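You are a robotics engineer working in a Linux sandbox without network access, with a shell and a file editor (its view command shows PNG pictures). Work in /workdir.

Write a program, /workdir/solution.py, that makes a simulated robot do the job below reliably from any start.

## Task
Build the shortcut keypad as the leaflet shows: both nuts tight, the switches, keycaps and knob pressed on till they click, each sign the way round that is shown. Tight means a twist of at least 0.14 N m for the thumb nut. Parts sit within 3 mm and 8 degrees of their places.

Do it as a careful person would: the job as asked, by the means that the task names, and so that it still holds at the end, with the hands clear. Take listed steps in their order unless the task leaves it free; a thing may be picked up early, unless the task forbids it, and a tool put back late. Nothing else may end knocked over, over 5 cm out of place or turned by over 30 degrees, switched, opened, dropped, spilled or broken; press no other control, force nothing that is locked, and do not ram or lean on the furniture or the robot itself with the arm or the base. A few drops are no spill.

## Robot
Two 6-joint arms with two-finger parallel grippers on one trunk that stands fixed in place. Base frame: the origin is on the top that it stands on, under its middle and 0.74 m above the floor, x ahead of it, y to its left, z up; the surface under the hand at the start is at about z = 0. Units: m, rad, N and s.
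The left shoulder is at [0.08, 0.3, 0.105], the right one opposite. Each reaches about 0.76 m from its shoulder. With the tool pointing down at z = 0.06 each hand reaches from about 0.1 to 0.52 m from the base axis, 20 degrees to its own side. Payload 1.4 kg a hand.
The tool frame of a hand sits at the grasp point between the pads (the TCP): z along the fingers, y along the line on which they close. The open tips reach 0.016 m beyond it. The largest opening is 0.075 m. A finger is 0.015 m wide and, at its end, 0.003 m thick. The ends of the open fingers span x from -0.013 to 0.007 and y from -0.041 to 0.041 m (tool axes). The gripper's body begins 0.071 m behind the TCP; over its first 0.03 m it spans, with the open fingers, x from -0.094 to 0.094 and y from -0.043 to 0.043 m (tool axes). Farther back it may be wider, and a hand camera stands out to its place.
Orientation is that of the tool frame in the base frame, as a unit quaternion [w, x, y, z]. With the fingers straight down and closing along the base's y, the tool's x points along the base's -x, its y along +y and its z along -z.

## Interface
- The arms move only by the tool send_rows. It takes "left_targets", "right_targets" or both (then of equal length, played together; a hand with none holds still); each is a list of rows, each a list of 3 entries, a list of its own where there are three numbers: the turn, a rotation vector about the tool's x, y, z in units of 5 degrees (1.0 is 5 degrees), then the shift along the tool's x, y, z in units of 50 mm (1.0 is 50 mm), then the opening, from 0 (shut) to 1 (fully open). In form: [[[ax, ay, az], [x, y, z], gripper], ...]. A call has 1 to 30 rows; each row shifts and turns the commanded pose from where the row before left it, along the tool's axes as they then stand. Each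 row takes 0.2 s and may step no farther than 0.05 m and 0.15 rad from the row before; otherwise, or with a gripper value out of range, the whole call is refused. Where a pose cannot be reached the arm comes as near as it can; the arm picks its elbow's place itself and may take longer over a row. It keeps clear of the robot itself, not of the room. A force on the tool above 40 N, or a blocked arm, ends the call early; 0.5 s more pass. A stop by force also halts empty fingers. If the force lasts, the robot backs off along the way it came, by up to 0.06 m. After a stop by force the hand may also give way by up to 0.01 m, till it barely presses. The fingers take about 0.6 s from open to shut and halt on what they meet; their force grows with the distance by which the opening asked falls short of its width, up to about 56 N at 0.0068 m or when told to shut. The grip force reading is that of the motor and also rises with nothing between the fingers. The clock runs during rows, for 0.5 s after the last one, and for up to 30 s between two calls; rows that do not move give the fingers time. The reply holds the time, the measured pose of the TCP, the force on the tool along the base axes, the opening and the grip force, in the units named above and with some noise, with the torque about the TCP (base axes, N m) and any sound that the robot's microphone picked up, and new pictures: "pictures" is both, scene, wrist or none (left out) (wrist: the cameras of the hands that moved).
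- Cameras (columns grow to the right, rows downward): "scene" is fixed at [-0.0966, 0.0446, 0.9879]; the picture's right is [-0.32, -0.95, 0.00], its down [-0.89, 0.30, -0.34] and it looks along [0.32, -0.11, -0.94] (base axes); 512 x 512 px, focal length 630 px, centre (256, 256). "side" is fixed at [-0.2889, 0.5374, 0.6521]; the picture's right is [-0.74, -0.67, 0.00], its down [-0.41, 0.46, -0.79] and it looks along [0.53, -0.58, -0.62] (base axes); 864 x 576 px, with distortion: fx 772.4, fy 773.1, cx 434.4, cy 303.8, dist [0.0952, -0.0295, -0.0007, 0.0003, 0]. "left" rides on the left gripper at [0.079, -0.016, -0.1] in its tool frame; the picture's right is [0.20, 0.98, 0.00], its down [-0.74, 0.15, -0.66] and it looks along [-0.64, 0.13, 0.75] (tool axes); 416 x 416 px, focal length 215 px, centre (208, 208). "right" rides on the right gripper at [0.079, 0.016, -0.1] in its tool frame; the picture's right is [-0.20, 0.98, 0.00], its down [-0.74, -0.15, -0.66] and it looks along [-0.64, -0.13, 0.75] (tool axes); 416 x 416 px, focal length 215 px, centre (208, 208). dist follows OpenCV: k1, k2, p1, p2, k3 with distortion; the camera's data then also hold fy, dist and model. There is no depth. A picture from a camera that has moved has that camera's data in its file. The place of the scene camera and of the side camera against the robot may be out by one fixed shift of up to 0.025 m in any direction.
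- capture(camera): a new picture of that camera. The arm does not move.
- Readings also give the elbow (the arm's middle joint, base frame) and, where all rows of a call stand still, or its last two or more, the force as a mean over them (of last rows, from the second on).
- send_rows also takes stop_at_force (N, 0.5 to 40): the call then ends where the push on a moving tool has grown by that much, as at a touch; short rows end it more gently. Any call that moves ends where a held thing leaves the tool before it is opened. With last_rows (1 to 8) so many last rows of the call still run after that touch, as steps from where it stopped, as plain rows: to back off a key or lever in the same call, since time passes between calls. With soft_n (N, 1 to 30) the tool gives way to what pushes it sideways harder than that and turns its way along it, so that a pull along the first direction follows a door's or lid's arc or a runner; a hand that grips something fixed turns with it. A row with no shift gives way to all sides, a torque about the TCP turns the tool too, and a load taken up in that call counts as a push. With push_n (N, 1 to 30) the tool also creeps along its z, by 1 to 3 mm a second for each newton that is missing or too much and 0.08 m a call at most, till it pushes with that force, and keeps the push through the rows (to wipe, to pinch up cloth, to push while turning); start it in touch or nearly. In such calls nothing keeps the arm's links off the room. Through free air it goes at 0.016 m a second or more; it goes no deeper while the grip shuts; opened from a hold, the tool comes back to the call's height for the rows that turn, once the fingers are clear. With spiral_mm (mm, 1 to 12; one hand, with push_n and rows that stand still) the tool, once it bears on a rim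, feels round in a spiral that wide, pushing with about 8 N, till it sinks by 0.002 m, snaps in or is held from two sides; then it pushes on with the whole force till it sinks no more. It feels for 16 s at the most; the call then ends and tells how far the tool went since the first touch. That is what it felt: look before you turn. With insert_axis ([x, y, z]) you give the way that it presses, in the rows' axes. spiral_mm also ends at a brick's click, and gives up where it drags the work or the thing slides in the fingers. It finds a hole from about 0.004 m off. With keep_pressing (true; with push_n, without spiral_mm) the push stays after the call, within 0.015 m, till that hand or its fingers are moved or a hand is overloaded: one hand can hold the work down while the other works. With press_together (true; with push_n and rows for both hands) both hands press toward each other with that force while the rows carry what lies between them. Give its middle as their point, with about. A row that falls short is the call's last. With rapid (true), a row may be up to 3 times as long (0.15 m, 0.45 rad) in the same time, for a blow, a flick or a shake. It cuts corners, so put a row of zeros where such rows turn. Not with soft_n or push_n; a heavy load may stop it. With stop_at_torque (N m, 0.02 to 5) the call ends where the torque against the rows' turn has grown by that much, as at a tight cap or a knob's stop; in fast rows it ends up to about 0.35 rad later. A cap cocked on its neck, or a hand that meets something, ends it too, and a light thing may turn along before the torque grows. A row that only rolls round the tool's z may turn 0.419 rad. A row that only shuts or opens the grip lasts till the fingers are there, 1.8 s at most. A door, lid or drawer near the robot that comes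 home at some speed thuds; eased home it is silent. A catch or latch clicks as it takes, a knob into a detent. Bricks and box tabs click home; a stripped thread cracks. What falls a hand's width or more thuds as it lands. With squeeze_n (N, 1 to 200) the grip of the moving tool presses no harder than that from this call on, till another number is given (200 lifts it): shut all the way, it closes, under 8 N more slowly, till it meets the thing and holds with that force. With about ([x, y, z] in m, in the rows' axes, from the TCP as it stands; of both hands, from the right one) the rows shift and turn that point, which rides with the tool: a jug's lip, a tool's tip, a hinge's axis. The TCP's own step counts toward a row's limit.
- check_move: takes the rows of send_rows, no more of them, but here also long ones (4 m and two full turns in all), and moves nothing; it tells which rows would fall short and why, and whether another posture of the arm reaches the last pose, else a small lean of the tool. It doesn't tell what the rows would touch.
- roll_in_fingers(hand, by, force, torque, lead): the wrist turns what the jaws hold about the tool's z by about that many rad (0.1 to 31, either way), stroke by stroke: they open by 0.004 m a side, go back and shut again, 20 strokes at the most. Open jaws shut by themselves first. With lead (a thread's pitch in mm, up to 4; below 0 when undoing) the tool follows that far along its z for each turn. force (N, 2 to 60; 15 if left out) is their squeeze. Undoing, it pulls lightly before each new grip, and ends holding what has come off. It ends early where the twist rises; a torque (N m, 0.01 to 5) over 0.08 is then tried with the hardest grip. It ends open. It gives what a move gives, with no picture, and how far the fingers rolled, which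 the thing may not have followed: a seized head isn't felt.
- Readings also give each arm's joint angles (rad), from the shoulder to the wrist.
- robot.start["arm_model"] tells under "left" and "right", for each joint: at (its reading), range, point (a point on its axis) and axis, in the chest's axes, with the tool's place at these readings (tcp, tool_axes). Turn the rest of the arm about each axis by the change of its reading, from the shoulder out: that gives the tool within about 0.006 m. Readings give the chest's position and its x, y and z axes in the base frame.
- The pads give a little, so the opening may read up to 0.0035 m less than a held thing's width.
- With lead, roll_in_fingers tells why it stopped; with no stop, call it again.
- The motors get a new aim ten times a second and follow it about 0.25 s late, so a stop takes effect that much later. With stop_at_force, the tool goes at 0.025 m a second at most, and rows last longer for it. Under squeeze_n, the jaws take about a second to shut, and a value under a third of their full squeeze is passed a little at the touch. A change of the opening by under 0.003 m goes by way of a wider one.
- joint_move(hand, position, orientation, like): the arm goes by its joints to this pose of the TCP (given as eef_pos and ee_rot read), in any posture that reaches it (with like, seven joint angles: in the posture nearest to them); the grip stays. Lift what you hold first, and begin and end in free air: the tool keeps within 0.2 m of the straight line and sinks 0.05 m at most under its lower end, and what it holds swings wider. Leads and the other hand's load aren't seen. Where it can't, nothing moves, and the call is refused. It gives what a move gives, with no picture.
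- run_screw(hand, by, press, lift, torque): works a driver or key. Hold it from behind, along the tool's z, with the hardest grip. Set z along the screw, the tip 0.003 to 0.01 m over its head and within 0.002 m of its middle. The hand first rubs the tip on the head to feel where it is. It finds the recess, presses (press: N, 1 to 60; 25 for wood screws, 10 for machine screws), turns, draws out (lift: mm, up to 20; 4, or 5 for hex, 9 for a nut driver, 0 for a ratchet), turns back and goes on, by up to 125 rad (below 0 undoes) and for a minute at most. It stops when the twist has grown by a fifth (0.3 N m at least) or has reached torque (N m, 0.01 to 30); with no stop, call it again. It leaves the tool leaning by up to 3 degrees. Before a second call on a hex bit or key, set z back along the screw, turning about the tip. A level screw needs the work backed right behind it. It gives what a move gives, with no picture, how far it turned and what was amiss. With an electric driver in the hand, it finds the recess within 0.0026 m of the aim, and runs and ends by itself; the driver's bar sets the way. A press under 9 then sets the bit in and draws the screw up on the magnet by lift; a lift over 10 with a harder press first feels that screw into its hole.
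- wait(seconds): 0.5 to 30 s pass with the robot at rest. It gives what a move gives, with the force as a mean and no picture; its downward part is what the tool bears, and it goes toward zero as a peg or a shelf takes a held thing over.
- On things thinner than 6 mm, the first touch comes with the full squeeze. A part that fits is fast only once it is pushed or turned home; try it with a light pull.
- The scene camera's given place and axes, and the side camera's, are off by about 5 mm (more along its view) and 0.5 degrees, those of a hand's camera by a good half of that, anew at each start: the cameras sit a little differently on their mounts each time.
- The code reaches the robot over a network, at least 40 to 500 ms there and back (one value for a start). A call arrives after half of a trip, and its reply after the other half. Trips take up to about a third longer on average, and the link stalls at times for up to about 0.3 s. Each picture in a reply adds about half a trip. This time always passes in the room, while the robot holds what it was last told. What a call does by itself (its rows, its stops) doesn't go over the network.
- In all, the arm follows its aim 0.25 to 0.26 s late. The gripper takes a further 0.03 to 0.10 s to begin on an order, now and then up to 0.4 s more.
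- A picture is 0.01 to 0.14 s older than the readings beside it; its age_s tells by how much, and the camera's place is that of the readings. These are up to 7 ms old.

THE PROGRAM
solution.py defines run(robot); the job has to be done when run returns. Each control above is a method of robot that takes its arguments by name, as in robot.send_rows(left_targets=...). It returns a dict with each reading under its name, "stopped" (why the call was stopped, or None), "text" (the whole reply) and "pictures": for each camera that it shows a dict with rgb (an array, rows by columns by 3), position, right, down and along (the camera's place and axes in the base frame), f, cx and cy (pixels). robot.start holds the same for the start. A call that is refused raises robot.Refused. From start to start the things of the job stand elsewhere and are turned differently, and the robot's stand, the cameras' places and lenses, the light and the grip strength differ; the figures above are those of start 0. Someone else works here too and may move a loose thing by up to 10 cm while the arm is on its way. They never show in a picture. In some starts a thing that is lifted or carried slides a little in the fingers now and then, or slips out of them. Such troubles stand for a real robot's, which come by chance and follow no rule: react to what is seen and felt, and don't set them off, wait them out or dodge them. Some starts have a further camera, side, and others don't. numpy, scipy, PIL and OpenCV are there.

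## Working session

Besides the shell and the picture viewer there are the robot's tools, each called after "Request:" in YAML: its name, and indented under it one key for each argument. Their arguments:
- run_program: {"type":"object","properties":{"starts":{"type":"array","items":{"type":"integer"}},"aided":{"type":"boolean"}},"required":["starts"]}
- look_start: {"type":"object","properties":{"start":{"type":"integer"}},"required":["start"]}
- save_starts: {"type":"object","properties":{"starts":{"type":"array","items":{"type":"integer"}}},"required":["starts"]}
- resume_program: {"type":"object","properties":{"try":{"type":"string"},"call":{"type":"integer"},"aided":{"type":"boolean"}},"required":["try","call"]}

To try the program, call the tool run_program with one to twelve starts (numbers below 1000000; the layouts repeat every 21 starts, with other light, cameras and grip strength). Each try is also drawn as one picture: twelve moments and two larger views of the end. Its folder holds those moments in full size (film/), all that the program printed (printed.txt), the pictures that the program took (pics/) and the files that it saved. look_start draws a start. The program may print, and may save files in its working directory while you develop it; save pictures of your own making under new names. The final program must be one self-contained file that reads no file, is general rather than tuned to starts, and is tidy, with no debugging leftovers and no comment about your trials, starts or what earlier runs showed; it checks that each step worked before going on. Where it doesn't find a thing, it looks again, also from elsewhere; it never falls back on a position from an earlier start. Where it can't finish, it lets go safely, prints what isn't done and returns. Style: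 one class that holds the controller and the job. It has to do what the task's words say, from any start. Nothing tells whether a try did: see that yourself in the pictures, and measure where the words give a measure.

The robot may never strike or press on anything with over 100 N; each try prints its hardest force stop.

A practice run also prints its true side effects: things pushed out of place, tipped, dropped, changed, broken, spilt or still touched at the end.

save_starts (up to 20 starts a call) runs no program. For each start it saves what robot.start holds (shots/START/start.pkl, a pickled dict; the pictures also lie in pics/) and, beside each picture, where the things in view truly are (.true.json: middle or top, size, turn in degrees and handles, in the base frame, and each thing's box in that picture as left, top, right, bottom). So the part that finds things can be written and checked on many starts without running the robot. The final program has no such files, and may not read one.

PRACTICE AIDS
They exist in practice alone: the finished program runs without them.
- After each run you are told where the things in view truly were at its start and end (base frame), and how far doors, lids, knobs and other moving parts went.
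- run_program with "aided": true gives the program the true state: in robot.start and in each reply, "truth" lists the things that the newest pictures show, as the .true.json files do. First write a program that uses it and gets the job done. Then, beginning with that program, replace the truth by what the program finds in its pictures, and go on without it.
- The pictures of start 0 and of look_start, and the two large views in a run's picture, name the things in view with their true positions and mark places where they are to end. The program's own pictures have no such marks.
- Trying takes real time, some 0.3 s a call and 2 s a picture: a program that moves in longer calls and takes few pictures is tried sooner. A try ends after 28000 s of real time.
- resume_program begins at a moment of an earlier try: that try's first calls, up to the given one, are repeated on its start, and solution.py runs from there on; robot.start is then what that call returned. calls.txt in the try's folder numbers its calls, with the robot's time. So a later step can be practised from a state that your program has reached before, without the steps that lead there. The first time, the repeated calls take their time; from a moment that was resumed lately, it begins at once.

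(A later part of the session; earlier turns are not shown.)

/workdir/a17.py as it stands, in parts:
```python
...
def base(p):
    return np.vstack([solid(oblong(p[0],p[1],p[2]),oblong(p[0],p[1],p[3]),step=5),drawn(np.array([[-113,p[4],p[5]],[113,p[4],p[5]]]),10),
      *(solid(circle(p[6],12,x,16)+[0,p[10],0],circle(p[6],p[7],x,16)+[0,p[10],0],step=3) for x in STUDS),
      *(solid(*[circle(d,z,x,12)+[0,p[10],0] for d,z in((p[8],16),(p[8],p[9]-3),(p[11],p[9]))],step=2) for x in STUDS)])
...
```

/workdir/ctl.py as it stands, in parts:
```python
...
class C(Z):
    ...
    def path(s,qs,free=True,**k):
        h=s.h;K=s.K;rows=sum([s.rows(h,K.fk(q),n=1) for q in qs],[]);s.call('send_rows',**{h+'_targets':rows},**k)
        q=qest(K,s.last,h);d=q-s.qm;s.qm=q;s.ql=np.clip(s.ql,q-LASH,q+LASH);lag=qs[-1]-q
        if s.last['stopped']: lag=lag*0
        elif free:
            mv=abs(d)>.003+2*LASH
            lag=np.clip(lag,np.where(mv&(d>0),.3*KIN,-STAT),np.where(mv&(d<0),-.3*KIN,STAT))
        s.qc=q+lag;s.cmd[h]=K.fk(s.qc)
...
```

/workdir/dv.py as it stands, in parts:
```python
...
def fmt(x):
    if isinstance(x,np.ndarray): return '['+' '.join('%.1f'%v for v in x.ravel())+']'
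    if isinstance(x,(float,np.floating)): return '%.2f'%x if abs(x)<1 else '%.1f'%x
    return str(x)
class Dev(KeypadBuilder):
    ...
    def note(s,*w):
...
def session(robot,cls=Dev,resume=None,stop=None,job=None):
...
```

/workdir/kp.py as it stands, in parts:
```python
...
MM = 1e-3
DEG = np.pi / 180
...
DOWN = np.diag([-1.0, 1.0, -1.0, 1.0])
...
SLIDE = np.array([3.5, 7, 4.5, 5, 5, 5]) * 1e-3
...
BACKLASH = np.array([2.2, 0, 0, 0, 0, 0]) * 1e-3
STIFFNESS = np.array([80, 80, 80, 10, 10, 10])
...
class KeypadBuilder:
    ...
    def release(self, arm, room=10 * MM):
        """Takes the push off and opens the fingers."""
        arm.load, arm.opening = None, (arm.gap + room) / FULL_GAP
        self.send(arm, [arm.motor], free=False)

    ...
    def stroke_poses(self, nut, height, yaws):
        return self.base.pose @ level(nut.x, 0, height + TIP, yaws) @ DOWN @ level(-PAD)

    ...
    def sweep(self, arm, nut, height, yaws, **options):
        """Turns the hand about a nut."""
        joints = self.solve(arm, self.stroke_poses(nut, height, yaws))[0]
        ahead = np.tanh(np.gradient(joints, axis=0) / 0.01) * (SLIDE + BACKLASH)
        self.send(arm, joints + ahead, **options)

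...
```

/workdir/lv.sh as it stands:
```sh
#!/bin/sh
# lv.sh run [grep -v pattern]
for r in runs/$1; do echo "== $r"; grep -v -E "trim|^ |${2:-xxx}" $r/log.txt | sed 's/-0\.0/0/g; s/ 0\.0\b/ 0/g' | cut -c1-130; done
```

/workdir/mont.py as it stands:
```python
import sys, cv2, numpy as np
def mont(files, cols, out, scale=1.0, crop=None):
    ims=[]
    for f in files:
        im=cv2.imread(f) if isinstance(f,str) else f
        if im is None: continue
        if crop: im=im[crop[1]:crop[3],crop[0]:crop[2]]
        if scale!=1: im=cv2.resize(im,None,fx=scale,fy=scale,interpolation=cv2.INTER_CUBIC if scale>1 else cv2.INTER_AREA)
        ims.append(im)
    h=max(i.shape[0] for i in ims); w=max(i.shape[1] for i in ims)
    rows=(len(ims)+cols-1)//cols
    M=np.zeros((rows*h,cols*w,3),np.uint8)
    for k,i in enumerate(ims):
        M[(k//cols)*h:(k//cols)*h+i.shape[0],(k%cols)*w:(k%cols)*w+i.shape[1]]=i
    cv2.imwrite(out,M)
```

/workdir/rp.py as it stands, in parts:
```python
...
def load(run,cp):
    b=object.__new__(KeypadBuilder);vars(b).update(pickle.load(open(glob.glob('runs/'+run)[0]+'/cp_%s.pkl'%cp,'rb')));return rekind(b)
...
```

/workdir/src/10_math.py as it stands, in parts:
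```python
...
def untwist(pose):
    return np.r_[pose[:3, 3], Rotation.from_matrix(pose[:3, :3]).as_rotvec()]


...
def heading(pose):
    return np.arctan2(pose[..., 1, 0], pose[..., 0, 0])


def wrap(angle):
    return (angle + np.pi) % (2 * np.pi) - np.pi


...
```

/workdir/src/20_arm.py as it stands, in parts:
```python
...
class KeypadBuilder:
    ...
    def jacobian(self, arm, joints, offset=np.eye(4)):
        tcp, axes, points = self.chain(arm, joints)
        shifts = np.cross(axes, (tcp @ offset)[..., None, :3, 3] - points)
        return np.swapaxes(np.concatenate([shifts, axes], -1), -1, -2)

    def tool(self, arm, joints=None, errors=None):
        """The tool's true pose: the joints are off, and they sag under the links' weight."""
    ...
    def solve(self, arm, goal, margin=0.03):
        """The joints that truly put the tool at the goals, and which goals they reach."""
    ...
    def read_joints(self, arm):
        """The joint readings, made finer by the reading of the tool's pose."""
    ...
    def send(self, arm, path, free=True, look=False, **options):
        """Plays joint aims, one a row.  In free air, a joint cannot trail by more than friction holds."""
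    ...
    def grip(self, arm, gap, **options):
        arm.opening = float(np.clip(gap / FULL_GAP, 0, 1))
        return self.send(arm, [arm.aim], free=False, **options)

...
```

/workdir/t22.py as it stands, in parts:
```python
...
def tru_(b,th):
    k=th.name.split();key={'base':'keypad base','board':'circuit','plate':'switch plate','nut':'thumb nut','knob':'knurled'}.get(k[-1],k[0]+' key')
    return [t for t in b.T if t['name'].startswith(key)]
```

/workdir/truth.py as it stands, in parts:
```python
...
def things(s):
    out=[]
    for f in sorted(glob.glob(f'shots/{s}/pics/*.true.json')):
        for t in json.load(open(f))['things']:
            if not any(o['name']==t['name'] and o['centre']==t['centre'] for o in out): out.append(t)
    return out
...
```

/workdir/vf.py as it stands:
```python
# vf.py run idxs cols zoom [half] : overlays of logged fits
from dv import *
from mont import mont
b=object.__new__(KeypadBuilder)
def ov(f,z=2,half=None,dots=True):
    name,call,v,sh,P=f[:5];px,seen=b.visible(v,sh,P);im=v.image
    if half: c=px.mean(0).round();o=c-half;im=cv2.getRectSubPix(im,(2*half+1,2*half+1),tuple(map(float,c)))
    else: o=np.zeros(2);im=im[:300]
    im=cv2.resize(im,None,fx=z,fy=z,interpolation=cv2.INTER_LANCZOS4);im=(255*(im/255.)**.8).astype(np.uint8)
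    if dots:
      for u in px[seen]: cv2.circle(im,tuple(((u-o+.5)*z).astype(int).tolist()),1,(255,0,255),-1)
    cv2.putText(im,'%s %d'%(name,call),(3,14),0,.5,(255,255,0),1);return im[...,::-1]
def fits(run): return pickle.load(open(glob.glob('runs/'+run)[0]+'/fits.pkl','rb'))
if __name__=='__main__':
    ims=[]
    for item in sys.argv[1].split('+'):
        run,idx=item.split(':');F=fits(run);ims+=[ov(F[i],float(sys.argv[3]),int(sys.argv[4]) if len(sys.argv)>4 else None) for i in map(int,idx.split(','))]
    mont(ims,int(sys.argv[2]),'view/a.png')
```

```bash
cd /workdir && ./lv.sh '040*' | cut -c1-150; cat solution.py; cat truth.py
```

```text
== runs/040_start0
== runs/040_start63
30 71s checkpoint board
32 71s plan board right True 0.39 0.00 2 [210.9 -9.1]
34 106s keypad 0.45 [0.5 -0.9 -2.4 -0.6 1.1 -0.3] #0
35 108s studs [0.5 -0.1 2.1 0.6 -1.1 -0.1] #1
35 108s studs [-0.1 -0.3 -0.1 0 0 0.1] #2
37 110s confirm board 0.45 [-0.3 -0.8 -1.0] #3
46 118s before 0.42 [0.4 0.2 -0.5 0.1 0.3 -0.1] #4
47 120s gap 10.7
50 123s load 0.34 [0.6 0.4 -1.0 -0.5 -0.9 -0.1] #5
55 128s sunk 30.7 [0.4 -0.3 2.4 -0.8 -2.0 0.1] 1.9 []
56 129s sunk 24.3 [0.6 0.1 1.0 -0.8 -2.1 0] 3.7 []
57 130s sunk 18.0 [0.5 0.2 0.5 -0.9 -2.3 0] 4.0 []
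58 130s pressed [0.5 -0.1 -1.3 -1.1 -2.4 0] 4.0 []
59 131s eased [1.3 0.2 -1.2 -1.0 -2.6 0] 0.19 []
61 134s checkpoint plate
65 139s plan plate left True 1.2 0.00 2 [209.6 -9.9]
67 145s keypad 0.49 [-0.3 1.0 -0.8 0.5 0.6 -0.2] #6
68 147s studs [0.2 0 -0.4 0.1 -0.2 -0.1] #7
68 147s studs [0.1 0 -0.2 0 0 -0.1] #8
70 150s confirm plate 0.44 [0.2 -1.6 -1.2] #9
77 156s before 0.64 [0.2 -0.8 0.2 0.1 0.2 0] #10
78 158s gap 47.8
81 162s load 0.51 [0.2 0.3 -0.4 4.0 -0.3 -0.2] #11
90 170s sunk 31.7 [1.1 0.2 1.2 0.4 -2.1 -0.2] 0.67 []
91 170s sunk 26.3 [0.7 0 -0.4 0.3 -2.1 -0.3] 2.5 []
92 171s sunk 21.0 [0.6 0 1.4 0.3 -2.0 -0.3] 3.2 []
93 172s pressed [0.6 0.2 -0.8 0.3 -1.9 -0.2] 3.6 []
94 173s eased [1.0 0 -0.2 0.3 -2.0 -0.2] 0.36 []
96 175s checkpoint first nut
98 175s plan first nut left True 0.29 0.00 2 [212.7 84.9]
100 182s confirm first nut 0.40 [-1.0 -0.3 0] #12
104 185s table -1.1 9.6
112 192s before 0.37 [-0.3 0.4 0.1 0 0 0.4] #13
113 194s gap 19.7
116 197s load 0.31 [-0.1 0 1.0 -0.1 -2.8 0] #14
116 197s keypad 0.52 [-0.4 -0.5 1.0 -0.3 -0.5 -0.1] #15
124 205s keypad 0.58 [-0.5 -0.4 0.2 -0.3 0.3 0] #16
132 212s keypad 0.59 [0.1 0.1 -0.2 0 -0.1 0] #17
133 213s sunk 29.7 [-0.7 0.2 -0.1 0.5 1.3 -0.2] 0.46 []
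134 214s pressed [-0.6 0.3 -0.2 0.5 1.2 -0.3] 4.1 []
135 215s eased [-0.8 -0.1 0.4 0.5 1.2 -0.4] 0.55 []
138 217s window left 35 6.3
140 221s keypad 0.55 [0.8 0.7 -1.0 0.6 -0.2 0] #18
145 230s stroke 169.9 21.6 [-0.1 -0.5 1.0] 9.0 None
149 238s stroke 339.8 20.3 [0.1 -0.7 1.4] 0.00 None
153 247s stroke 509.9 20.9 [0.2 -0.5 1.4] 4.0 None
157 255s stroke 680.2 21.2 [0.5 -0.8 1.1] 5.0 None
161 263s stroke 850.3 21.3 [-0.4 -1.1 1.1] 4.0 None
165 271s stroke 1020.2 20.2 [0.1 -1.1 1.7] 6.0 None
169 280s stroke 1190.4 20.9 [0.4 -1.0 0.1] 6.0 None
173 288s stroke 1360.3 21.6 [0.1 -1.0 0] 5.0 None
177 296s stroke 1530.0 21.1 [0.9 -1.0 0.2] 6.0 None
181 305s stroke 1699.8 20.8 [0.3 -1.2 0.1] 4.0 None
185 313s stroke 1869.8 21.3 [-0.4 -1.2 0.7] 2.0 None
189 322s stroke 2039.7 21.0 [-2.1 -0.9 0.1] 6.0 None
193 332s stroke 2209.3 21.0 [-0.7 -1.1 0.1] 4.0 None
197 338s stroke 2246.9 21.4 [-1.3 0.8 0] 0.00 stopped in row 3 (left hand): the torque grew by the amount asked; the commanded pos
201 346s draw 42.2 35.0 None
205 352s stroke 2257.0 20.4 [7.8 1.0 -2.4] -5.0 stopped in row 2 (left hand): the torque grew by the amount asked; the commanded p
209 362s draw 41.7 40.0 None
213 368s stroke 2269.3 20.4 [-0.1 1.3 -1.3] -4.0 stopped in row 3 (left hand): the torque grew by the amount asked; the commanded 
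217 377s draw 41.8 27.0 None
221 383s stroke 2284.6 20.8 [5.9 1.2 -2.2] -4.0 stopped in row 3 (left hand): the torque grew by the amount asked; the commanded p
225 392s draw 42.6 23.0 None
229 399s stroke 2309.4 20.9 [3.2 1.1 -1.1] -7.0 stopped in row 3 (left hand): the torque grew by the amount asked; the commanded p
233 404s draw -0.18 5.0 stopped in row 4 (left hand): the torque grew by the amount asked; the commanded pose is now the measured 
235 406s checkpoint second nut
249 406s plan second nut left False 10.3 5.5 14 [380.0 60.0]
251 416s confirm second nut 0.34 [1.3 1.2 -0.4] #19
282 425s plan second nut right False 11.1 2.5 28 [300.0 -60.0]
284 434s confirm second nut 0.45 [-3.4 -2.4 0.6] #20
306 442s plan second nut left False 12.0 4.2 19 [300.0 100.0]
308 450s confirm second nut 0.29 [3.5 4.8 -1.1] #21
Traceback (most recent call last):
kp.Mishap: the left arm was stopped: stopped in row 4 (left hand): the force on the tool passed its limit at 40 N (the readings ar
== runs/040_start64
30 81s checkpoint board
32 81s plan board right True 3.9 1.0 2 [119.9 -73.1]
34 117s keypad 0.44 [-0.6 -0.9 -2.1 2.7 -1.3 -0.1] #0
35 120s studs [-0.3 -0.5 1.5 -1.8 0.7 0] #1
35 120s studs [0.1 0.2 0 0 0 0] #2
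37 127s confirm board 0.47 [-0.6 0.1 0.6] #3
41 131s before 0.46 [0.3 -0.7 -0.3 0 -0.2 0] #4
42 133s gap 11.0
Traceback (most recent call last):
kp.Mishap: the board slipped out of the fingers
== runs/040_start66
30 69s checkpoint board
32 69s plan board left True 2.8 1.0 2 [218.9 -13.3]
35 107s keypad 0.43 [0.0 -1.8 -0.5 -1.0 -0.3 0.3] #0
36 109s studs [-0.5 0 0 -0.6 -0.9 0.4] #1
36 109s studs [0.0 -0.3 -0.1 0 0 0] #2
39 117s confirm board 0.01 [-3.6 1.3 -3.7] #3
52 138s plan board left True 2.8 1.0 2 [217.2 -12.6]
55 154s keypad 0.43 [0.2 0.2 -0.2 0.9 0.9 -0.1] #4
56 156s studs [-0.1 -0.2 -0.1 -0.7 -0.3 0.1] #5
56 156s studs [0.0 0 0 0 0 0] #6
59 165s confirm board 0.40 [0 -0.4 0.7] #7
69 173s before 0.45 [0.4 0.2 0.2 0.2 0 0] #8
70 174s gap 11.0
74 184s load 0.49 [0.3 0 -0.1 0 0.6 -0.4] #9
80 189s sunk 30.7 [-0.4 0 2.0 -0.6 1.6 -0.1] 03 []
81 190s sunk 24.3 [-0.1 -0.3 1.1 -0.7 1.3 -0.1] 2.1 []
82 191s sunk 18.0 [0.1 0 3.7 -0.6 1.0 -0.1] 4.4 []
83 193s load 0.27 [-0.2 0.2 -2.5 0.4 -6.2 0.1] #10
89 198s sunk 30.7 [-0.2 -0.2 4.7 -0.1 1.6 -0.1] 0.76 []
90 199s load 0.49 [0.5 0 4.5 1.7 6.1 -0.1] #11
95 204s sunk 30.7 [-1.0 -0.1 2.2 -0.8 1.9 -0.2] 0.81 []
96 204s sunk 24.3 [-1.2 -0.1 3.1 -0.8 1.7 -0.2] 4.0 []
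97 206s load 0.49 [0.1 0.1 3.1 2.6 0.1 0.1] #12
106 213s sunk 30.7 [-0.8 -0.3 6.2 -0.1 1.5 0.2] 1.9 []
107 215s load 0.50 [0.0 -0.1 -0.6 -0.6 -0.2 0] #13
111 218s sunk 30.7 [-0.1 0.3 5.9 -0.4 1.8 0.3] 1.4 []
112 219s load 0.49 [0.0 -0.2 -2.1 -1.9 0.2 -0.1] #14
116 223s sunk 30.7 [0.0 0.2 2.7 -0.6 1.9 0] 0.92 []
117 224s load 0.50 [-0.1 0 0.8 0.6 -0.3 0.2] #15
129 234s sunk 30.7 [-0.1 -0.1 6.4 -0.2 1.7 0.2] 1.1 []
130 235s load 0.50 [0 -0.1 -0.9 -0.7 -0.1 0] #16
138 242s sunk 30.7 [-0.6 -0.3 6.4 -0.3 1.9 0.2] 2.5 []
139 243s load 0.50 [0.0 -0.1 -0.7 -0.9 -0.6 0.1] #17
143 247s sunk 30.7 [-1.5 -0.3 2.2 -0.4 2.3 0] 0.76 []
144 248s sunk 24.3 [-1.7 -0.5 3.8 -0.4 2.1 0.1] 4.6 []
145 249s load 0.50 [0 0.2 2.4 2.3 0.2 0] #18
152 255s sunk 30.7 [-1.0 -0.3 6.4 -0.2 1.5 0.1] 1.5 []
153 256s load 0.50 [0.0 0 -0.5 -0.6 0 0] #19
Traceback (most recent call last):
kp.Mishap: the board does not go in
== runs/040_start74
30 81s checkpoint board
32 81s plan board right True 0.48 0.00 2 [242.5 -75.4]
34 118s keypad 0.44 [0.5 0.8 -2.4 1.4 0.1 0.1] #0
35 121s studs [0.0 -0.4 -0.1 -0.5 -0.2 0] #1
35 121s studs [0.0 -0.2 -0.1 0 0.1 0] #2
37 124s confirm board 0.46 [-0.7 -1.8 -1.0] #3
51 139s before 0.43 [0.7 -0.3 0.2 0.1 0.4 0.2] #4
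52 142s gap 11.5
55 146s load 0.32 [-1.1 1.4 -4.3 0.2 -1.5 -0.8] #5
67 160s sunk 30.7 [2.3 -1.0 1.3 -2.1 -1.9 -0.2] 2.1 []
68 161s sunk 24.3 [1.8 -0.7 7.3 -2.0 -1.7 -0.3] 9.1 []
69 162s load 0.34 [0.8 -0.5 4.6 -0.3 1.3 0.1] #6
78 173s sunk 30.7 [1.3 -1.2 -2.0 -3.1 -1.5 -0.1] 0.67 []
79 174s sunk 24.3 [1.0 -0.9 -1.7 -3.3 -1.6 -0.2] 2.1 []
80 175s sunk 18.0 [1.1 -0.8 -0.7 -3.2 -1.6 -0.2] 1.8 []
81 176s pressed [0.4 -1.2 -0.9 -3.4 -1.4 -0.1] 3.6 []
82 177s eased [1.3 -1.5 -1.1 -3.5 -1.7 -0.1] 0.00 []
84 180s checkpoint plate
86 180s plan plate right True 3.1 0.00 2 [242.5 -76.0]
88 184s keypad 0.48 [0.2 0.2 -0.5 0.1 -0.1 0.1] #7
89 186s studs [0.1 0 0.1 0 0 -0.1] #8
89 186s studs [0.1 0 0 0 0 0] #9
91 191s confirm plate 0.77 [4.4 -0.5 0.4] #10
99 200s before 0.74 [-0.9 -1.1 0.7 0.1 -0.2 0.2] #11
Traceback (most recent call last):
kp.Mishap: the right arm was stopped: stopped in row 1 (right hand): the held thing left the tool; the commanded pose is now the m
import sys; sys.path.insert(0,'/workdir')
from dv import *
import t22
class X(Dev):
    def tighten(s,nut):
        super().tighten(nut)
        if nut is not s.things[4]: return
def run(robot):
    s=int(os.getcwd().split('start')[-1])
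    if s==0: t22.plans(robot,list(range(21)))
    else: session(robot,stop='yellow switch')
import json, glob, pickle, numpy as np
def things(s):
    out=[]
    for f in sorted(glob.glob(f'shots/{s}/pics/*.true.json')):
        for t in json.load(open(f))['things']:
            if not any(o['name']==t['name'] and o['centre']==t['centre'] for o in out): out.append(t)
    return out
def start(s): return pickle.load(open(f'shots/{s}/start.pkl','rb'))grep: runs/040_start0/log.txt: No such file or directory
```

View /workdir/start0/pics/000_scene.png

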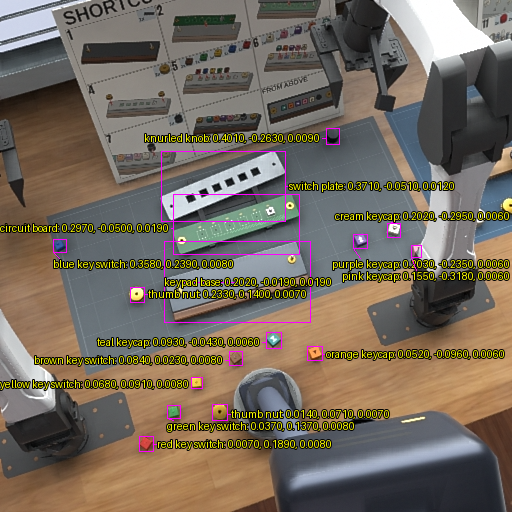

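```bash
cd /workdir && cat > lr.py <<'E'
# lr.py run lo hi : replies
import pickle,glob,sys,re
L=pickle.load(open(glob.glob('runs/'+sys.argv[1])[0]+'/log.pkl','rb'))
for i in range(int(sys.argv[2]),min(int(sys.argv[3]),len(L))):
    n,k,r=L[i]
    if n=='check_move': continue
    a='right' if 'right_targets' in k or k.get('hand')=='right' else 'left'
    print(i,n[:4],a[0],len(k.get(a+'_targets',[])),{x:y for x,y in k.items() if 'targets' not in x and x!='pictures'},'g%.2f'%k[a+'_targets'][-1][2] if a+'_targets' in k else '',r.get('clock'),r.get(a+'_eef_pos'),'F',r.get(a+'_wrist_force'),'T',r.get(a+'_ft_torque'),r.get(a+'_finger_gap'),r.get(a+'_finger_force'),r.get('heard') or '',(r.get('stopped') or '')[:150])
E
python3 lr.py 040_start64 36 50; python3 lr.py 040_start74 90 102; ls runs/040_start64 runs/040_start64/film; cat runs/040_start64/printed.txt | head -20
```

```text
37 send r 29 {} g0.35 126.9 [0.3546, -0.1164, 0.0694] F [0.1, 0.2, 0.4] T [-0.01, 0.03, -0.01] 0.0265 0.1  
39 send r 1 {'rapid': False} g0.35 128.8 [0.3508, -0.1169, 0.0346] F [0.9, -0.5, 0.5] T [-0.03, 0.01, 0.02] 0.0265 0.1  
40 send r 1 {'rapid': False} g0.35 129.8 [0.3506, -0.1167, 0.0306] F [0.2, 0.2, 1.1] T [-0.01, 0.0, -0.02] 0.0265 0.1  
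41 send r 2 {} g0.35 131.1 [0.3506, -0.1166, 0.0309] F [0.1, 0.4, 0.0] T [-0.01, 0.0, -0.05] 0.0265 0.2  
42 send r 1 {'squeeze_n': 25} g0.00 133.2 [0.3511, -0.1155, 0.0311] F [0.1, 0.0, 0.8] T [0.02, -0.04, 0.02] 0.011 23.6  
43 send r 2 {'rapid': False} g0.00 135.6 [0.3489, -0.1176, 0.0615] F [0.5, 0.1, 0.9] T [0.0, -0.03, -0.04] 0.0 45.2  stopped in row 2 (right hand): the held thing left the tool; the commanded pose is now the measured one
91 send r 12 {} g0.84 190.8 [0.4558, -0.1386, 0.0537] F [-0.6, -0.6, -0.2] T [-0.02, -0.02, -0.03] 0.063 0.1  
93 send r 1 {'rapid': False} g0.84 192.7 [0.4621, -0.1417, 0.0304] F [-2.9, -1.1, -0.1] T [0.0, -0.04, -0.06] 0.063 0.1  
94 send r 1 {} g0.84 193.8 [0.4652, -0.1379, 0.0321] F [-0.6, -0.6, 0.1] T [0.0, 0.01, 0.02] 0.063 0.1  
95 send r 1 {} g0.84 194.9 [0.4666, -0.1354, 0.0339] F [-3.0, -1.9, -0.7] T [0.02, 0.02, 0.01] 0.063 0.0  
96 send r 1 {} g0.84 196.1 [0.4667, -0.1354, 0.0341] F [-0.7, 0.7, 0.3] T [-0.03, 0.02, 0.01] 0.063 0.2  
97 send r 1 {} g0.84 197.2 [0.4667, -0.1353, 0.034] F [-0.9, 0.4, -0.3] T [0.04, -0.02, -0.03] 0.063 0.1  
98 send r 1 {'rapid': False} g0.84 198.3 [0.4661, -0.1367, 0.0221] F [1.6, 1.2, 0.8] T [0.01, -0.01, 0.04] 0.063 0.1  
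99 send r 2 {} g0.84 199.6 [0.4667, -0.1362, 0.021] F [-0.9, 0.1, -0.1] T [0.06, -0.03, 0.02] 0.063 0.1  
100 send r 1 {'squeeze_n': 25} g0.00 202.4 [0.4669, -0.1363, 0.0267] F [-1.2, 0.3, 0.0] T [-0.01, 0.0, -0.01] 0.0242 0.1  stopped in row 1 (right hand): the held thing left the tool; the commanded pose is now the measured one
runs/040_start64:
calls.txt
cp_board.pkl
film
film.png
fits.pkl
log.pkl
log.txt
pics
printed.txt
solution.py
state.pkl

runs/040_start64/film:
00_0s.png
01_12s.png
02_18s.png
03_29s.png
04_36s.png
05_51s.png
06_60s.png
07_73s.png
08_81s.png
09_120s.png
10_127s.png
11_136s.png
EXC Mishap('the board slipped out of the fingers')
cpu 80
```

```bash
cd /workdir && python3 vf.py 040_start64:3,4+040_start74:10,11 2 1.6
```

```text
(no output)
```

View /workdir/view/a.png

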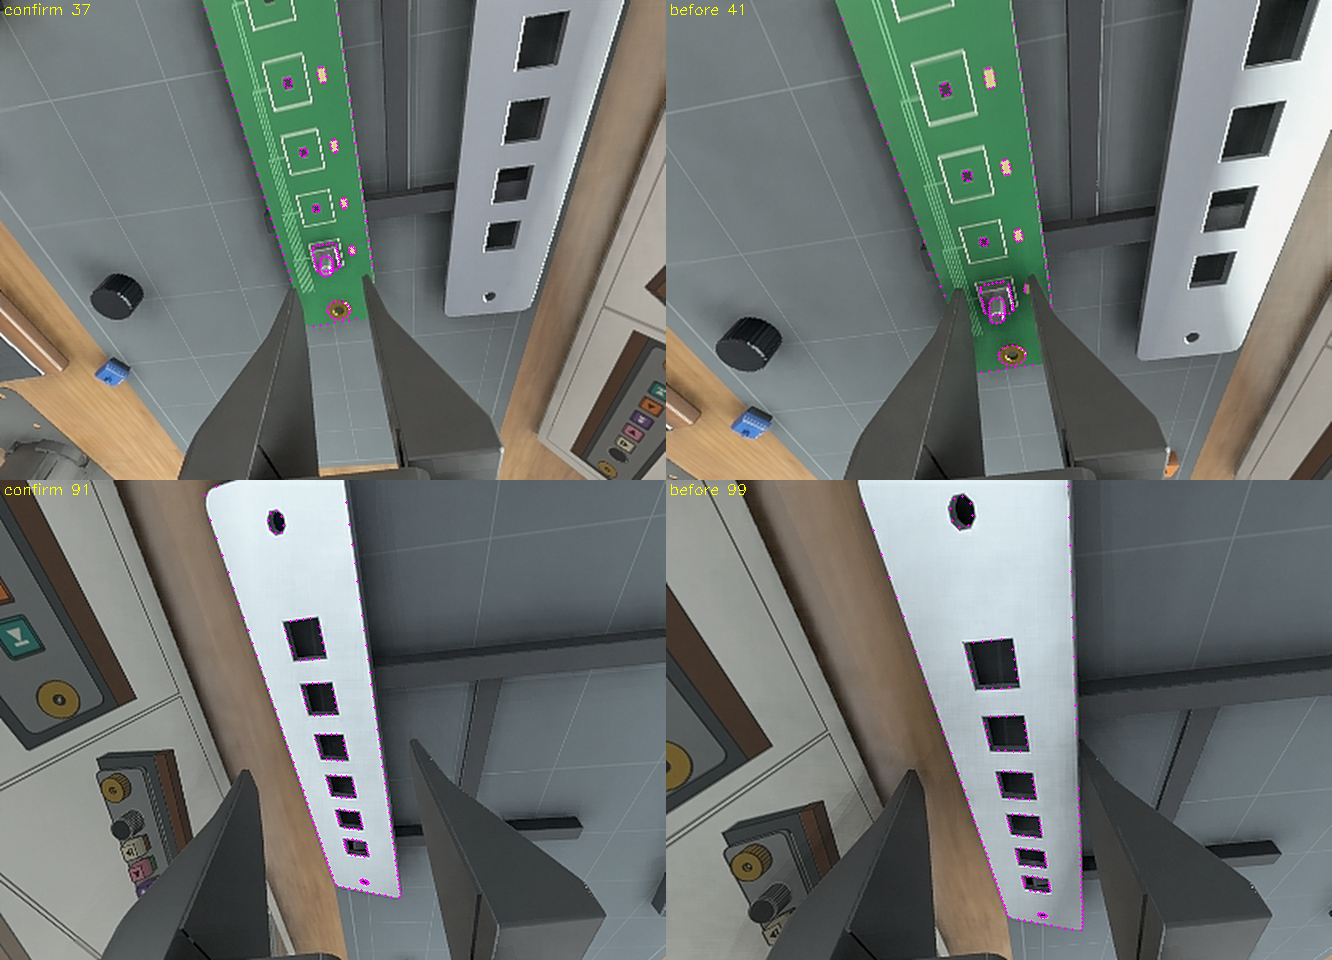

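```bash
cd /workdir && cat > o1.py <<'E'
from vf import *
import truth
for run,idx in(('040_start74',(10,11)),('040_start64',(3,4)),('040_start63',(3,4,9,10)),('040_start66',(7,8))):
  F=fits(run)
  for i in idx:
    f=F[i];P=f[4];T=f[2].tool
    print(run,f[0],'pose',fmt(P[:3,3]*1e3),'zaxis',fmt(P[:3,2]/DEG),'tool',fmt(T[:3,3]*1e3),'z',fmt(T[:3,2]/DEG),'tool in part',fmt(untwist(inv(P)@T@DOWN)/np.repeat([MM,DEG],3)))
    for t in f[5] or []:
        if t['name'].startswith(('circuit','switch plate')): print('    ',{k:v for k,v in t.items() if k!='box'})
E
python3 o1.py; python3 -c "
from mont import mont
import cv2
mont([cv2.imread(f) for f in ['runs/040_start74/film/'+sorted(__import__('os').listdir('runs/040_start74/film'))[-1],'runs/040_start64/film/11_136s.png']],2,'view/a.png')"
```

```text
040_start74 confirm pose [460.1 -96.6 0.2] zaxis [18.9 1.6 54.1] tool [460.9 -117.7 46.5] z [2.0 2.3 -57.2] tool in part [-20.2 17.2 43.3 -21.6 -1.1 0.2]
     {'name': 'circuit board', 'centre': [0.239, -0.08, 0.027], 'size': [0.21, 0.044, 0.018], 'yaw': -76.0, 'tilt': 0, 'foot_top_z': [0.018, 0.036]}
     {'name': 'switch plate', 'centre': [0.455, -0.108, 0.01], 'size': [0.214, 0.048, 0.004], 'yaw': -85.0, 'tilt': 18, 'foot_top_z': [0.0, 0.019]}
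040_start74 before pose [461.4 -97.3 0.5] zaxis [19.0 1.4 54.0] tool [472.1 -115.5 12.7] z [-2.6 5.4 -57.0] tool in part [-19.2 -3.5 14.6 -17.6 -4.3 1.8]
     {'name': 'circuit board', 'centre': [0.239, -0.08, 0.027], 'size': [0.21, 0.044, 0.018], 'yaw': -76.0, 'tilt': 0, 'foot_top_z': [0.018, 0.036]}
     {'name': 'switch plate', 'centre': [0.456, -0.108, 0.01], 'size': [0.214, 0.048, 0.004], 'yaw': -84.0, 'tilt': 18, 'foot_top_z': [0.0, 0.019]}
040_start64 confirm pose [355.6 -67.4 5.0] zaxis [1.7 -0.9 57.3] tool [362.7 -123.6 62.6] z [-2.5 0.9 -57.2] tool in part [55.4 4.2 58.8 -0.8 0.0 0.8]
     {'name': 'circuit board', 'centre': [0.346, -0.059, 0.019], 'size': [0.21, 0.044, 0.018], 'yaw': -87.0, 'tilt': 0, 'foot_top_z': [0.01, 0.028]}
     {'name': 'switch plate', 'centre': [0.435, -0.059, 0.012], 'size': [0.214, 0.048, 0.004], 'yaw': -91.0, 'tilt': 0, 'foot_top_z': [0.01, 0.014]}
040_start64 before pose [354.9 -67.8 4.7] zaxis [1.7 -0.7 57.3] tool [357.5 -125.1 24.6] z [-1.6 1.5 -57.3] tool in part [57.1 0.8 20.6 0.2 0.8 0.1]
     {'name': 'circuit board', 'centre': [0.346, -0.059, 0.019], 'size': [0.21, 0.044, 0.018], 'yaw': -87.0, 'tilt': 0, 'foot_top_z': [0.01, 0.028]}
     {'name': 'switch plate', 'centre': [0.435, -0.059, 0.012], 'size': [0.214, 0.048, 0.004], 'yaw': -91.0, 'tilt': 0, 'foot_top_z': [0.01, 0.014]}
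040_start63 confirm pose [299.0 -39.5 8.7] zaxis [-0.3 -0.2 57.3] tool [304.4 -98.8 66.9] z [-0.4 1.1 -57.3] tool in part [59.3 4.3 58.4 1.5 1.0 179.9]
     {'name': 'circuit board', 'centre': [0.297, -0.05, 0.019], 'size': [0.21, 0.044, 0.018], 'yaw': -90.0, 'tilt': 0, 'foot_top_z': [0.01, 0.028]}
     {'name': 'switch plate', 'centre': [0.371, -0.051, 0.012], 'size': [0.214, 0.048, 0.004], 'yaw': -85.0, 'tilt': 0, 'foot_top_z': [0.01, 0.014]}
040_start63 before pose [299.2 -39.9 8.2] zaxis [-0.4 -0.5 57.3] tool [300.5 -100.2 27.9] z [0.4 0.2 -57.3] tool in part [60.2 0.1 20.2 0.5 -0.1 -179.7]
     {'name': 'circuit board', 'centre': [0.297, -0.05, 0.019], 'size': [0.21, 0.044, 0.018], 'yaw': -90.0, 'tilt': 0, 'foot_top_z': [0.01, 0.028]}
     {'name': 'switch plate', 'centre': [0.371, -0.051, 0.012], 'size': [0.214, 0.048, 0.004], 'yaw': -85.0, 'tilt': 0, 'foot_top_z': [0.01, 0.014]}
040_start63 confirm pose [373.0 -39.5 8.0] zaxis [-0.7 -0.4 57.3] tool [367.6 -15.6 55.3] z [0.1 0.8 -57.3] tool in part [24.6 2.1 47.2 0.8 0.9 -179.9]
     {'name': 'circuit board', 'centre': [0.209, -0.019, 0.027], 'size': [0.21, 0.044, 0.018], 'yaw': -92.0, 'tilt': 0, 'foot_top_z': [0.018, 0.036]}
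     {'name': 'switch plate', 'centre': [0.371, -0.051, 0.012], 'size': [0.214, 0.048, 0.004], 'yaw': -85.0, 'tilt': 0, 'foot_top_z': [0.01, 0.014]}
040_start63 before pose [373.8 -39.2 8.2] zaxis [-0.7 -0.2 57.3] tool [371.6 -18.8 20.9] z [1.2 -0.0 -57.3] tool in part [20.5 -0.3 12.6 -0.4 -0.8 -179.9]
     {'name': 'circuit board', 'centre': [0.209, -0.019, 0.027], 'size': [0.21, 0.044, 0.018], 'yaw': -92.0, 'tilt': 0, 'foot_top_z': [0.018, 0.036]}
     {'name': 'switch plate', 'centre': [0.371, -0.051, 0.012], 'size': [0.214, 0.048, 0.004], 'yaw': -85.0, 'tilt': 0, 'foot_top_z': [0.01, 0.014]}
040_start66 confirm pose [364.8 351.7 0.5] zaxis [0.5 0.1 57.3] tool [315.3 380.4 55.5] z [-1.2 -1.8 -57.3] tool in part [57.5 -1.9 54.6 1.3 1.6 -91.0]
     {'name': 'circuit board', 'centre': [0.371, 0.353, 0.009], 'size': [0.21, 0.044, 0.018], 'yaw': 152.0, 'tilt': 0, 'foot_top_z': [0.0, 0.018]}
     {'name': 'switch plate', 'centre': [0.399, -0.056, 0.012], 'size': [0.214, 0.048, 0.004], 'yaw': -88.0, 'tilt': 0, 'foot_top_z': [0.01, 0.014]}
040_start66 before pose [364.4 351.8 0.7] zaxis [0.6 0.3 57.3] tool [311.3 378.3 19.4] z [-0.6 -0.6 -57.3] tool in part [59.4 1.6 18.3 0.1 0.3 -89.6]
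     {'name': 'circuit board', 'centre': [0.371, 0.353, 0.009], 'size': [0.21, 0.044, 0.018], 'yaw': 152.0, 'tilt': 0, 'foot_top_z': [0.0, 0.018]}
     {'name': 'switch plate', 'centre': [0.399, -0.056, 0.012], 'size': [0.214, 0.048, 0.004], 'yaw': -88.0, 'tilt': 0, 'foot_top_z': [0.01, 0.014]}
```

View /workdir/view/a.png

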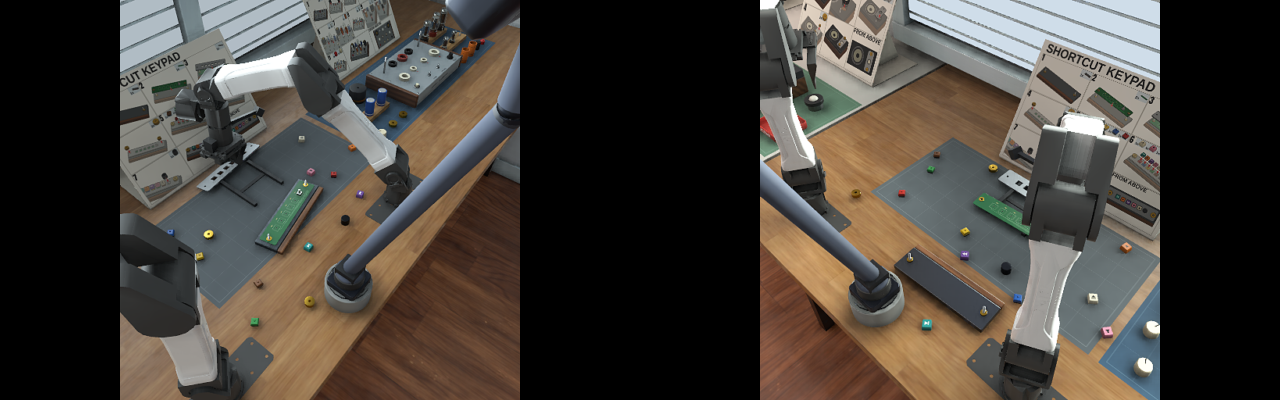

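```bash
cd /workdir
cat > solution.py <<'E'
import sys; sys.path.insert(0,'/workdir')
from dv import *
def job(s):
    o=pickle.load(open('/workdir/runs/040_start63/cp_second_nut.pkl','rb'))
    arm=s.arms[0];nut=s.things[3];arm.motor=s.read_joints(arm);arm.aim=arm.motor.copy();arm.link=arm.motor.copy();arm.gap=s.reply['left_finger_gap'];arm.opening=.44
    s.busy=arm
    now=heading(inv(s.base.pose)@s.tool(arm)@DOWN);top=now+150*DEG;h=.029
    def tr():
        T=s.reply['truth'];n=[t for t in T if t['name'].startswith('thumb') and t['centre'][2]>.02];b=[t for t in T if t['name'].startswith('switch plate')]
        return str([(t['centre'],t['yaw']) for t in n+b])
    def steps(yaws,hh,tag):
        for a,b in zip(yaws,yaws[1:]):
            s.sweep(arm,nut,hh,np.r_[np.linspace(a,b,3)[1:],b,b,b],free=False) if 0 else None
            j=s.solve(arm,s.stroke_poses(nut,hh,np.linspace(a,b,3)))[0];j=(j+np.tanh(np.gradient(j,axis=0)/.01)*(SLIDE+BACKLASH))[1:]
            s.send(arm,[*j,j[-1],j[-1]],free=False,look=tag!='open')
            y=heading(inv(s.base.pose)@s.tool(arm)@DOWN);w=np.linalg.solve(s.jacobian(arm,arm.motor).T,STIFFNESS*(arm.aim-arm.motor))
            s.note(tag,wrap(top-y)/DEG,'Tz',s.reply['left_ft_torque'][2]*100,'lagTz',w[5]*100,'lag6',(arm.aim-arm.motor)[5]*1e3,s.reply['left_wrist_force'],arm.gap*1e3,s.reply['left_finger_force'],s.sounds,tr() if tag!='open' else '')
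    s.sweep(arm,nut,h,np.linspace(now,top,8),rapid=True)
    steps(top-np.arange(0,121,10)*DEG,h,'open')
    s.sweep(arm,nut,h,np.linspace(top-120*DEG,top,8),rapid=True)
    s.grip(arm,0,squeeze_n=20)
    steps(top-np.arange(0,121,10)*DEG,h-.005,'sq20')
    s.release(arm,12*MM)
    s.sweep(arm,nut,h,np.linspace(top-120*DEG,top-60*DEG,5),rapid=True)
    s.grip(arm,0,squeeze_n=50)
    steps(top-np.arange(60,29,-5)*DEG,h-.005,'undo')
    s.release(arm,12*MM)
    s.sweep(arm,nut,h,np.linspace(top-30*DEG,top,5),rapid=True)
    s.grip(arm,0,squeeze_n=50)
    steps(top-np.arange(0,121,10)*DEG,h-.02,'sq50')
    s.release(arm,12*MM)
def run(robot): session(robot,resume=('040_start63','second_nut'),job=job)
E
```

```text
(no output)
```

Request:
resume_program:
  try: "040_start63"
  call: 194
  aided: true

```text
start 63: the program ran to its end; ended at 414 s after 52 calls; force stops 0; side effects: kp plate is still touched; picture: runs/041_start63/film.png
truly, at the start (base frame, m): keypad base middle [0.202, -0.019, 0.019], turned -92.0 degrees; circuit board middle [0.297, -0.05, 0.019], turned -90.0 degrees; switch plate middle [0.371, -0.051, 0.012], turned -85.0 degrees; thumb nut middle [0.233, 0.14, 0.007], turned -83.0 degrees; thumb nut middle [0.014, 0.071, 0.007], turned 162.0 degrees; red key switch middle [0.007, 0.189, 0.008], turned -52.0 degrees; blue key switch middle [0.358, 0.239, 0.008], turned 14.0 degrees; yellow key switch middle [0.068, 0.091, 0.008], turned -13.0 degrees; green key switch middle [0.037, 0.137, 0.008], turned -5.0 degrees; brown key switch middle [0.084, 0.023, 0.008], turned -74.0 degrees; teal keycap middle [0.093, -0.043, 0.006], turned 22.0 degrees; orange keycap middle [0.052, -0.096, 0.006], turned -179.0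 degrees; purple keycap middle [0.203, -0.235, 0.006], turned 2.0 degrees; pink keycap middle [0.155, -0.318, 0.006], turned 169.0 degrees; cream keycap middle [0.202, -0.295, 0.006], turned 50.0 degrees; knurled knob middle [0.401, -0.263, 0.009], turned 60.0 degrees
truly, at the end (base frame, m): keypad base middle [0.201, -0.019, 0.019], turned -92.0 degrees; circuit board middle [0.208, -0.019, 0.027], turned -92.0 degrees; switch plate middle [0.208, -0.019, 0.023], turned -92.0 degrees; thumb nut middle [0.212, 0.076, 0.031], turned 178.0 degrees; thumb nut middle [0.014, 0.071, 0.007], turned 162.0 degrees; red key switch middle [0.007, 0.189, 0.008], turned -52.0 degrees; blue key switch middle [0.358, 0.239, 0.008], turned 14.0 degrees; yellow key switch middle [0.068, 0.091, 0.008], turned -13.0 degrees; green key switch middle [0.037, 0.137, 0.008], turned -5.0 degrees; brown key switch middle [0.084, 0.023, 0.008], turned -74.0 degrees; teal keycap middle [0.093, -0.043, 0.006], turned 22.0 degrees; orange keycap middle [0.052, -0.096, 0.006], turned -179.0 degrees; purple keycap middle [0.203, -0.235, 0.006], turned 2.0 degrees; pink keycap middle [0.155, -0.318, 0.006], turned 169.0 degrees; cream keycap middle [0.202, -0.295, 0.006], turned 50.0 degrees; knurled knob middle [0.401, -0.263, 0.009], turned 60.0 degrees
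cpu 3
```

```bash
cd /workdir && cut -d' ' -f3- runs/041_start63/log.txt | sed 's/ //2g; s/0\././g' | head -0; cut -d' ' -f3- runs/041_start63/log.txt | sed 's/, /,/g'
```

```text
open 10.2 Tz -1.0 lagTz -16.9 lag6 -4.7 [-0.3,0.0,-0.5] 33.9 0.00 [] 
open 19.7 Tz 3.0 lagTz -9.4 lag6 -5.2 [0.6,1.8,-1.3] 33.9 0.10 [] 
open 29.9 Tz -1.0 lagTz -9.6 lag6 -3.6 [-0.5,0.3,0.3] 33.9 0.10 [] 
open 39.9 Tz 2.0 lagTz -22.9 lag6 -1.9 [-0.5,1.7,0.1] 33.9 0.10 [] 
open 49.8 Tz 3.0 lagTz -28.8 lag6 -2.2 [0.0,1.0,-1.1] 33.9 0.10 [] 
open 59.9 Tz 0.00 lagTz -21.6 lag6 -3.7 [-0.2,0.4,-1.1] 33.9 0.00 [] 
open 69.7 Tz 0.00 lagTz -17.7 lag6 -2.0 [-0.6,0.9,0.1] 33.9 0.00 [] 
open 79.8 Tz 1.0 lagTz -14.8 lag6 -3.2 [0.3,0.7,-0.1] 33.9 0.00 [] 
open 89.9 Tz -3.0 lagTz -12.0 lag6 -2.7 [0.3,0.4,-0.4] 33.9 0.00 [] 
open 99.7 Tz 3.0 lagTz -12.7 lag6 -5.6 [-0.4,1.1,0.3] 33.9 0.00 [] 
open 109.9 Tz 1.0 lagTz -9.2 lag6 -3.8 [-0.5,0.1,0.3] 33.9 0.10 [] 
open 119.8 Tz 2.0 lagTz -17.6 lag6 -5.8 [0.9,-0.8,0.0] 33.9 0.10 [] 
sq20 9.4 Tz 7.0 lagTz -17.2 lag6 -11.6 [0.6,0.8,3.6] 19.5 16.7 [] [([0.212,0.076,0.032],-105.0),([0.208,-0.019,0.023],-92.0)]
sq20 18.3 Tz 13.0 lagTz -37.4 lag6 -27.9 [0.6,1.0,2.4] 19.5 16.8 [] [([0.212,0.076,0.032],-112.0),([0.208,-0.019,0.023],-92.0)]
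sq20 28.2 Tz 26.0 lagTz -37.5 lag6 -28.4 [-0.6,1.4,3.4] 20.1 17.2 [] [([0.212,0.076,0.032],-119.0),([0.208,-0.019,0.023],-92.0)]
sq20 38.5 Tz 13.0 lagTz -40.8 lag6 -25.1 [0.2,0.8,1.3] 20.8 21.8 [] [([0.212,0.076,0.032],-119.0),([0.208,-0.019,0.023],-92.0)]
sq20 49.0 Tz 11.0 lagTz -31.4 lag6 -19.1 [-0.5,0.8,0.1] 21.1 23.3 [] [([0.212,0.076,0.032],-120.0),([0.208,-0.019,0.023],-92.0)]
sq20 59.3 Tz 3.0 lagTz -28.4 lag6 -12.7 [-0.4,1.6,1.8] 20.4 21.2 [] [([0.212,0.076,0.032],-120.0),([0.208,-0.019,0.023],-92.0)]
sq20 69.1 Tz 9.0 lagTz -28.5 lag6 -16.7 [-0.9,0.2,2.5] 19.7 17.6 [] [([0.212,0.076,0.032],-120.0),([0.208,-0.019,0.023],-92.0)]
sq20 78.2 Tz 18.0 lagTz -40.8 lag6 -32.0 [-0.1,0.8,1.8] 20.4 18.0 [] [([0.212,0.076,0.032],-124.0),([0.208,-0.019,0.023],-92.0)]
sq20 88.5 Tz 19.0 lagTz -31.9 lag6 -27.1 [-0.7,0.9,1.5] 20.7 22.1 [] [([0.212,0.076,0.032],-127.0),([0.208,-0.019,0.023],-92.0)]
sq20 98.5 Tz 11.0 lagTz -30.6 lag6 -28.1 [-1.0,0.3,2.9] 21.0 23.2 [] [([0.212,0.076,0.032],-129.0),([0.208,-0.019,0.023],-92.0)]
sq20 108.9 Tz 13.0 lagTz -25.0 lag6 -21.3 [-0.9,0.1,3.2] 20.9 22.1 [] [([0.212,0.076,0.032],-130.0),([0.208,-0.019,0.023],-92.0)]
sq20 119.6 Tz 0.00 lagTz -18.5 lag6 -9.6 [0.2,-1.2,3.5] 20.2 17.7 [] [([0.212,0.076,0.032],-130.0),([0.208,-0.019,0.023],-92.0)]
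undo 57.7 Tz -21.0 lagTz 80.7 lag6 49.8 [1.9,0.3,5.2] 20.7 49.9 [] [([0.212,0.076,0.032],-127.0),([0.208,-0.019,0.023],-92.0)]
undo 52.4 Tz -22.0 lagTz 73.9 lag6 43.9 [0.8,1.6,5.2] 20.7 49.6 [] [([0.212,0.076,0.032],-122.0),([0.208,-0.019,0.023],-92.0)]
undo 46.9 Tz -16.0 lagTz 57.9 lag6 33.0 [2.6,1.4,5.1] 20.7 50.0 [] [([0.212,0.076,0.032],-117.0),([0.208,-0.019,0.023],-92.0)]
undo 41.9 Tz -13.0 lagTz 67.7 lag6 34.2 [0.8,2.0,3.7] 20.7 49.7 [] [([0.212,0.076,0.032],-112.0),([0.208,-0.019,0.023],-92.0)]
undo 36.7 Tz -5.0 lagTz 60.5 lag6 30.7 [0.2,0.4,4.0] 20.7 49.9 [] [([0.212,0.076,0.032],-107.0),([0.208,-0.019,0.023],-92.0)]
undo 31.1 Tz -6.0 lagTz 40.3 lag6 20.5 [0.3,-1.1,6.4] 20.7 49.5 [] [([0.212,0.076,0.032],-101.0),([0.208,-0.019,0.023],-92.0)]
sq50 9.3 Tz 10.0 lagTz -43.9 lag6 -18.2 [-0.4,3.4,13.7] 19.4 47.9 [] [([0.212,0.076,0.032],-105.0),([0.208,-0.019,0.023],-92.0)]
sq50 18.5 Tz 13.0 lagTz -43.3 lag6 -24.9 [0.6,1.0,12.6] 19.4 47.9 [] [([0.212,0.076,0.032],-113.0),([0.208,-0.019,0.023],-92.0)]
sq50 28.5 Tz 10.0 lagTz -31.7 lag6 -22.2 [0.1,2.1,13.5] 19.4 48.0 [] [([0.212,0.076,0.032],-123.0),([0.208,-0.019,0.023],-92.0)]
sq50 37.6 Tz 16.0 lagTz -52.6 lag6 -34.9 [0.9,0.6,12.7] 19.5 47.9 [] [([0.212,0.076,0.031],-132.0),([0.208,-0.019,0.023],-92.0)]
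sq50 45.8 Tz 51.0 lagTz -81.7 lag6 -65.8 [0.3,1.8,12.3] 19.6 47.9 [] [([0.212,0.076,0.031],-138.0),([0.208,-0.019,0.023],-92.0)]
sq50 54.7 Tz 66.0 lagTz -103.1 lag6 -83.4 [-0.4,1.0,12.7] 20.7 52.7 [] [([0.212,0.076,0.031],-138.0),([0.208,-0.019,0.023],-92.0)]
sq50 67.4 Tz 23.0 lagTz -52.7 lag6 -41.5 [-0.4,-0.4,13.8] 20.7 54.8 [] [([0.212,0.076,0.031],-141.0),([0.208,-0.019,0.023],-92.0)]
sq50 77.4 Tz 33.0 lagTz -49.9 lag6 -40.6 [-0.1,-1.0,11.1] 20.7 55.1 [] [([0.212,0.076,0.031],-151.0),([0.208,-0.019,0.023],-92.0)]
sq50 87.8 Tz 23.0 lagTz -41.0 lag6 -37.1 [0.1,0.0,11.8] 20.7 55.2 [] [([0.212,0.076,0.031],-161.0),([0.208,-0.019,0.023],-92.0)]
sq50 97.7 Tz 22.0 lagTz -41.4 lag6 -37.9 [-0.2,0.7,12.6] 20.7 55.3 [] [([0.212,0.076,0.031],-171.0),([0.208,-0.019,0.023],-92.0)]
sq50 107.5 Tz 22.0 lagTz -44.9 lag6 -40.4 [-0.4,0.2,13.0] 20.7 54.7 [] [([0.212,0.076,0.031],180.0),([0.208,-0.019,0.023],-92.0)]
sq50 116.1 Tz 46.0 lagTz -67.7 lag6 -62.7 [0.3,-0.7,12.1] 20.7 53.9 [] [([0.212,0.076,0.031],177.0),([0.208,-0.019,0.023],-92.0)]
```

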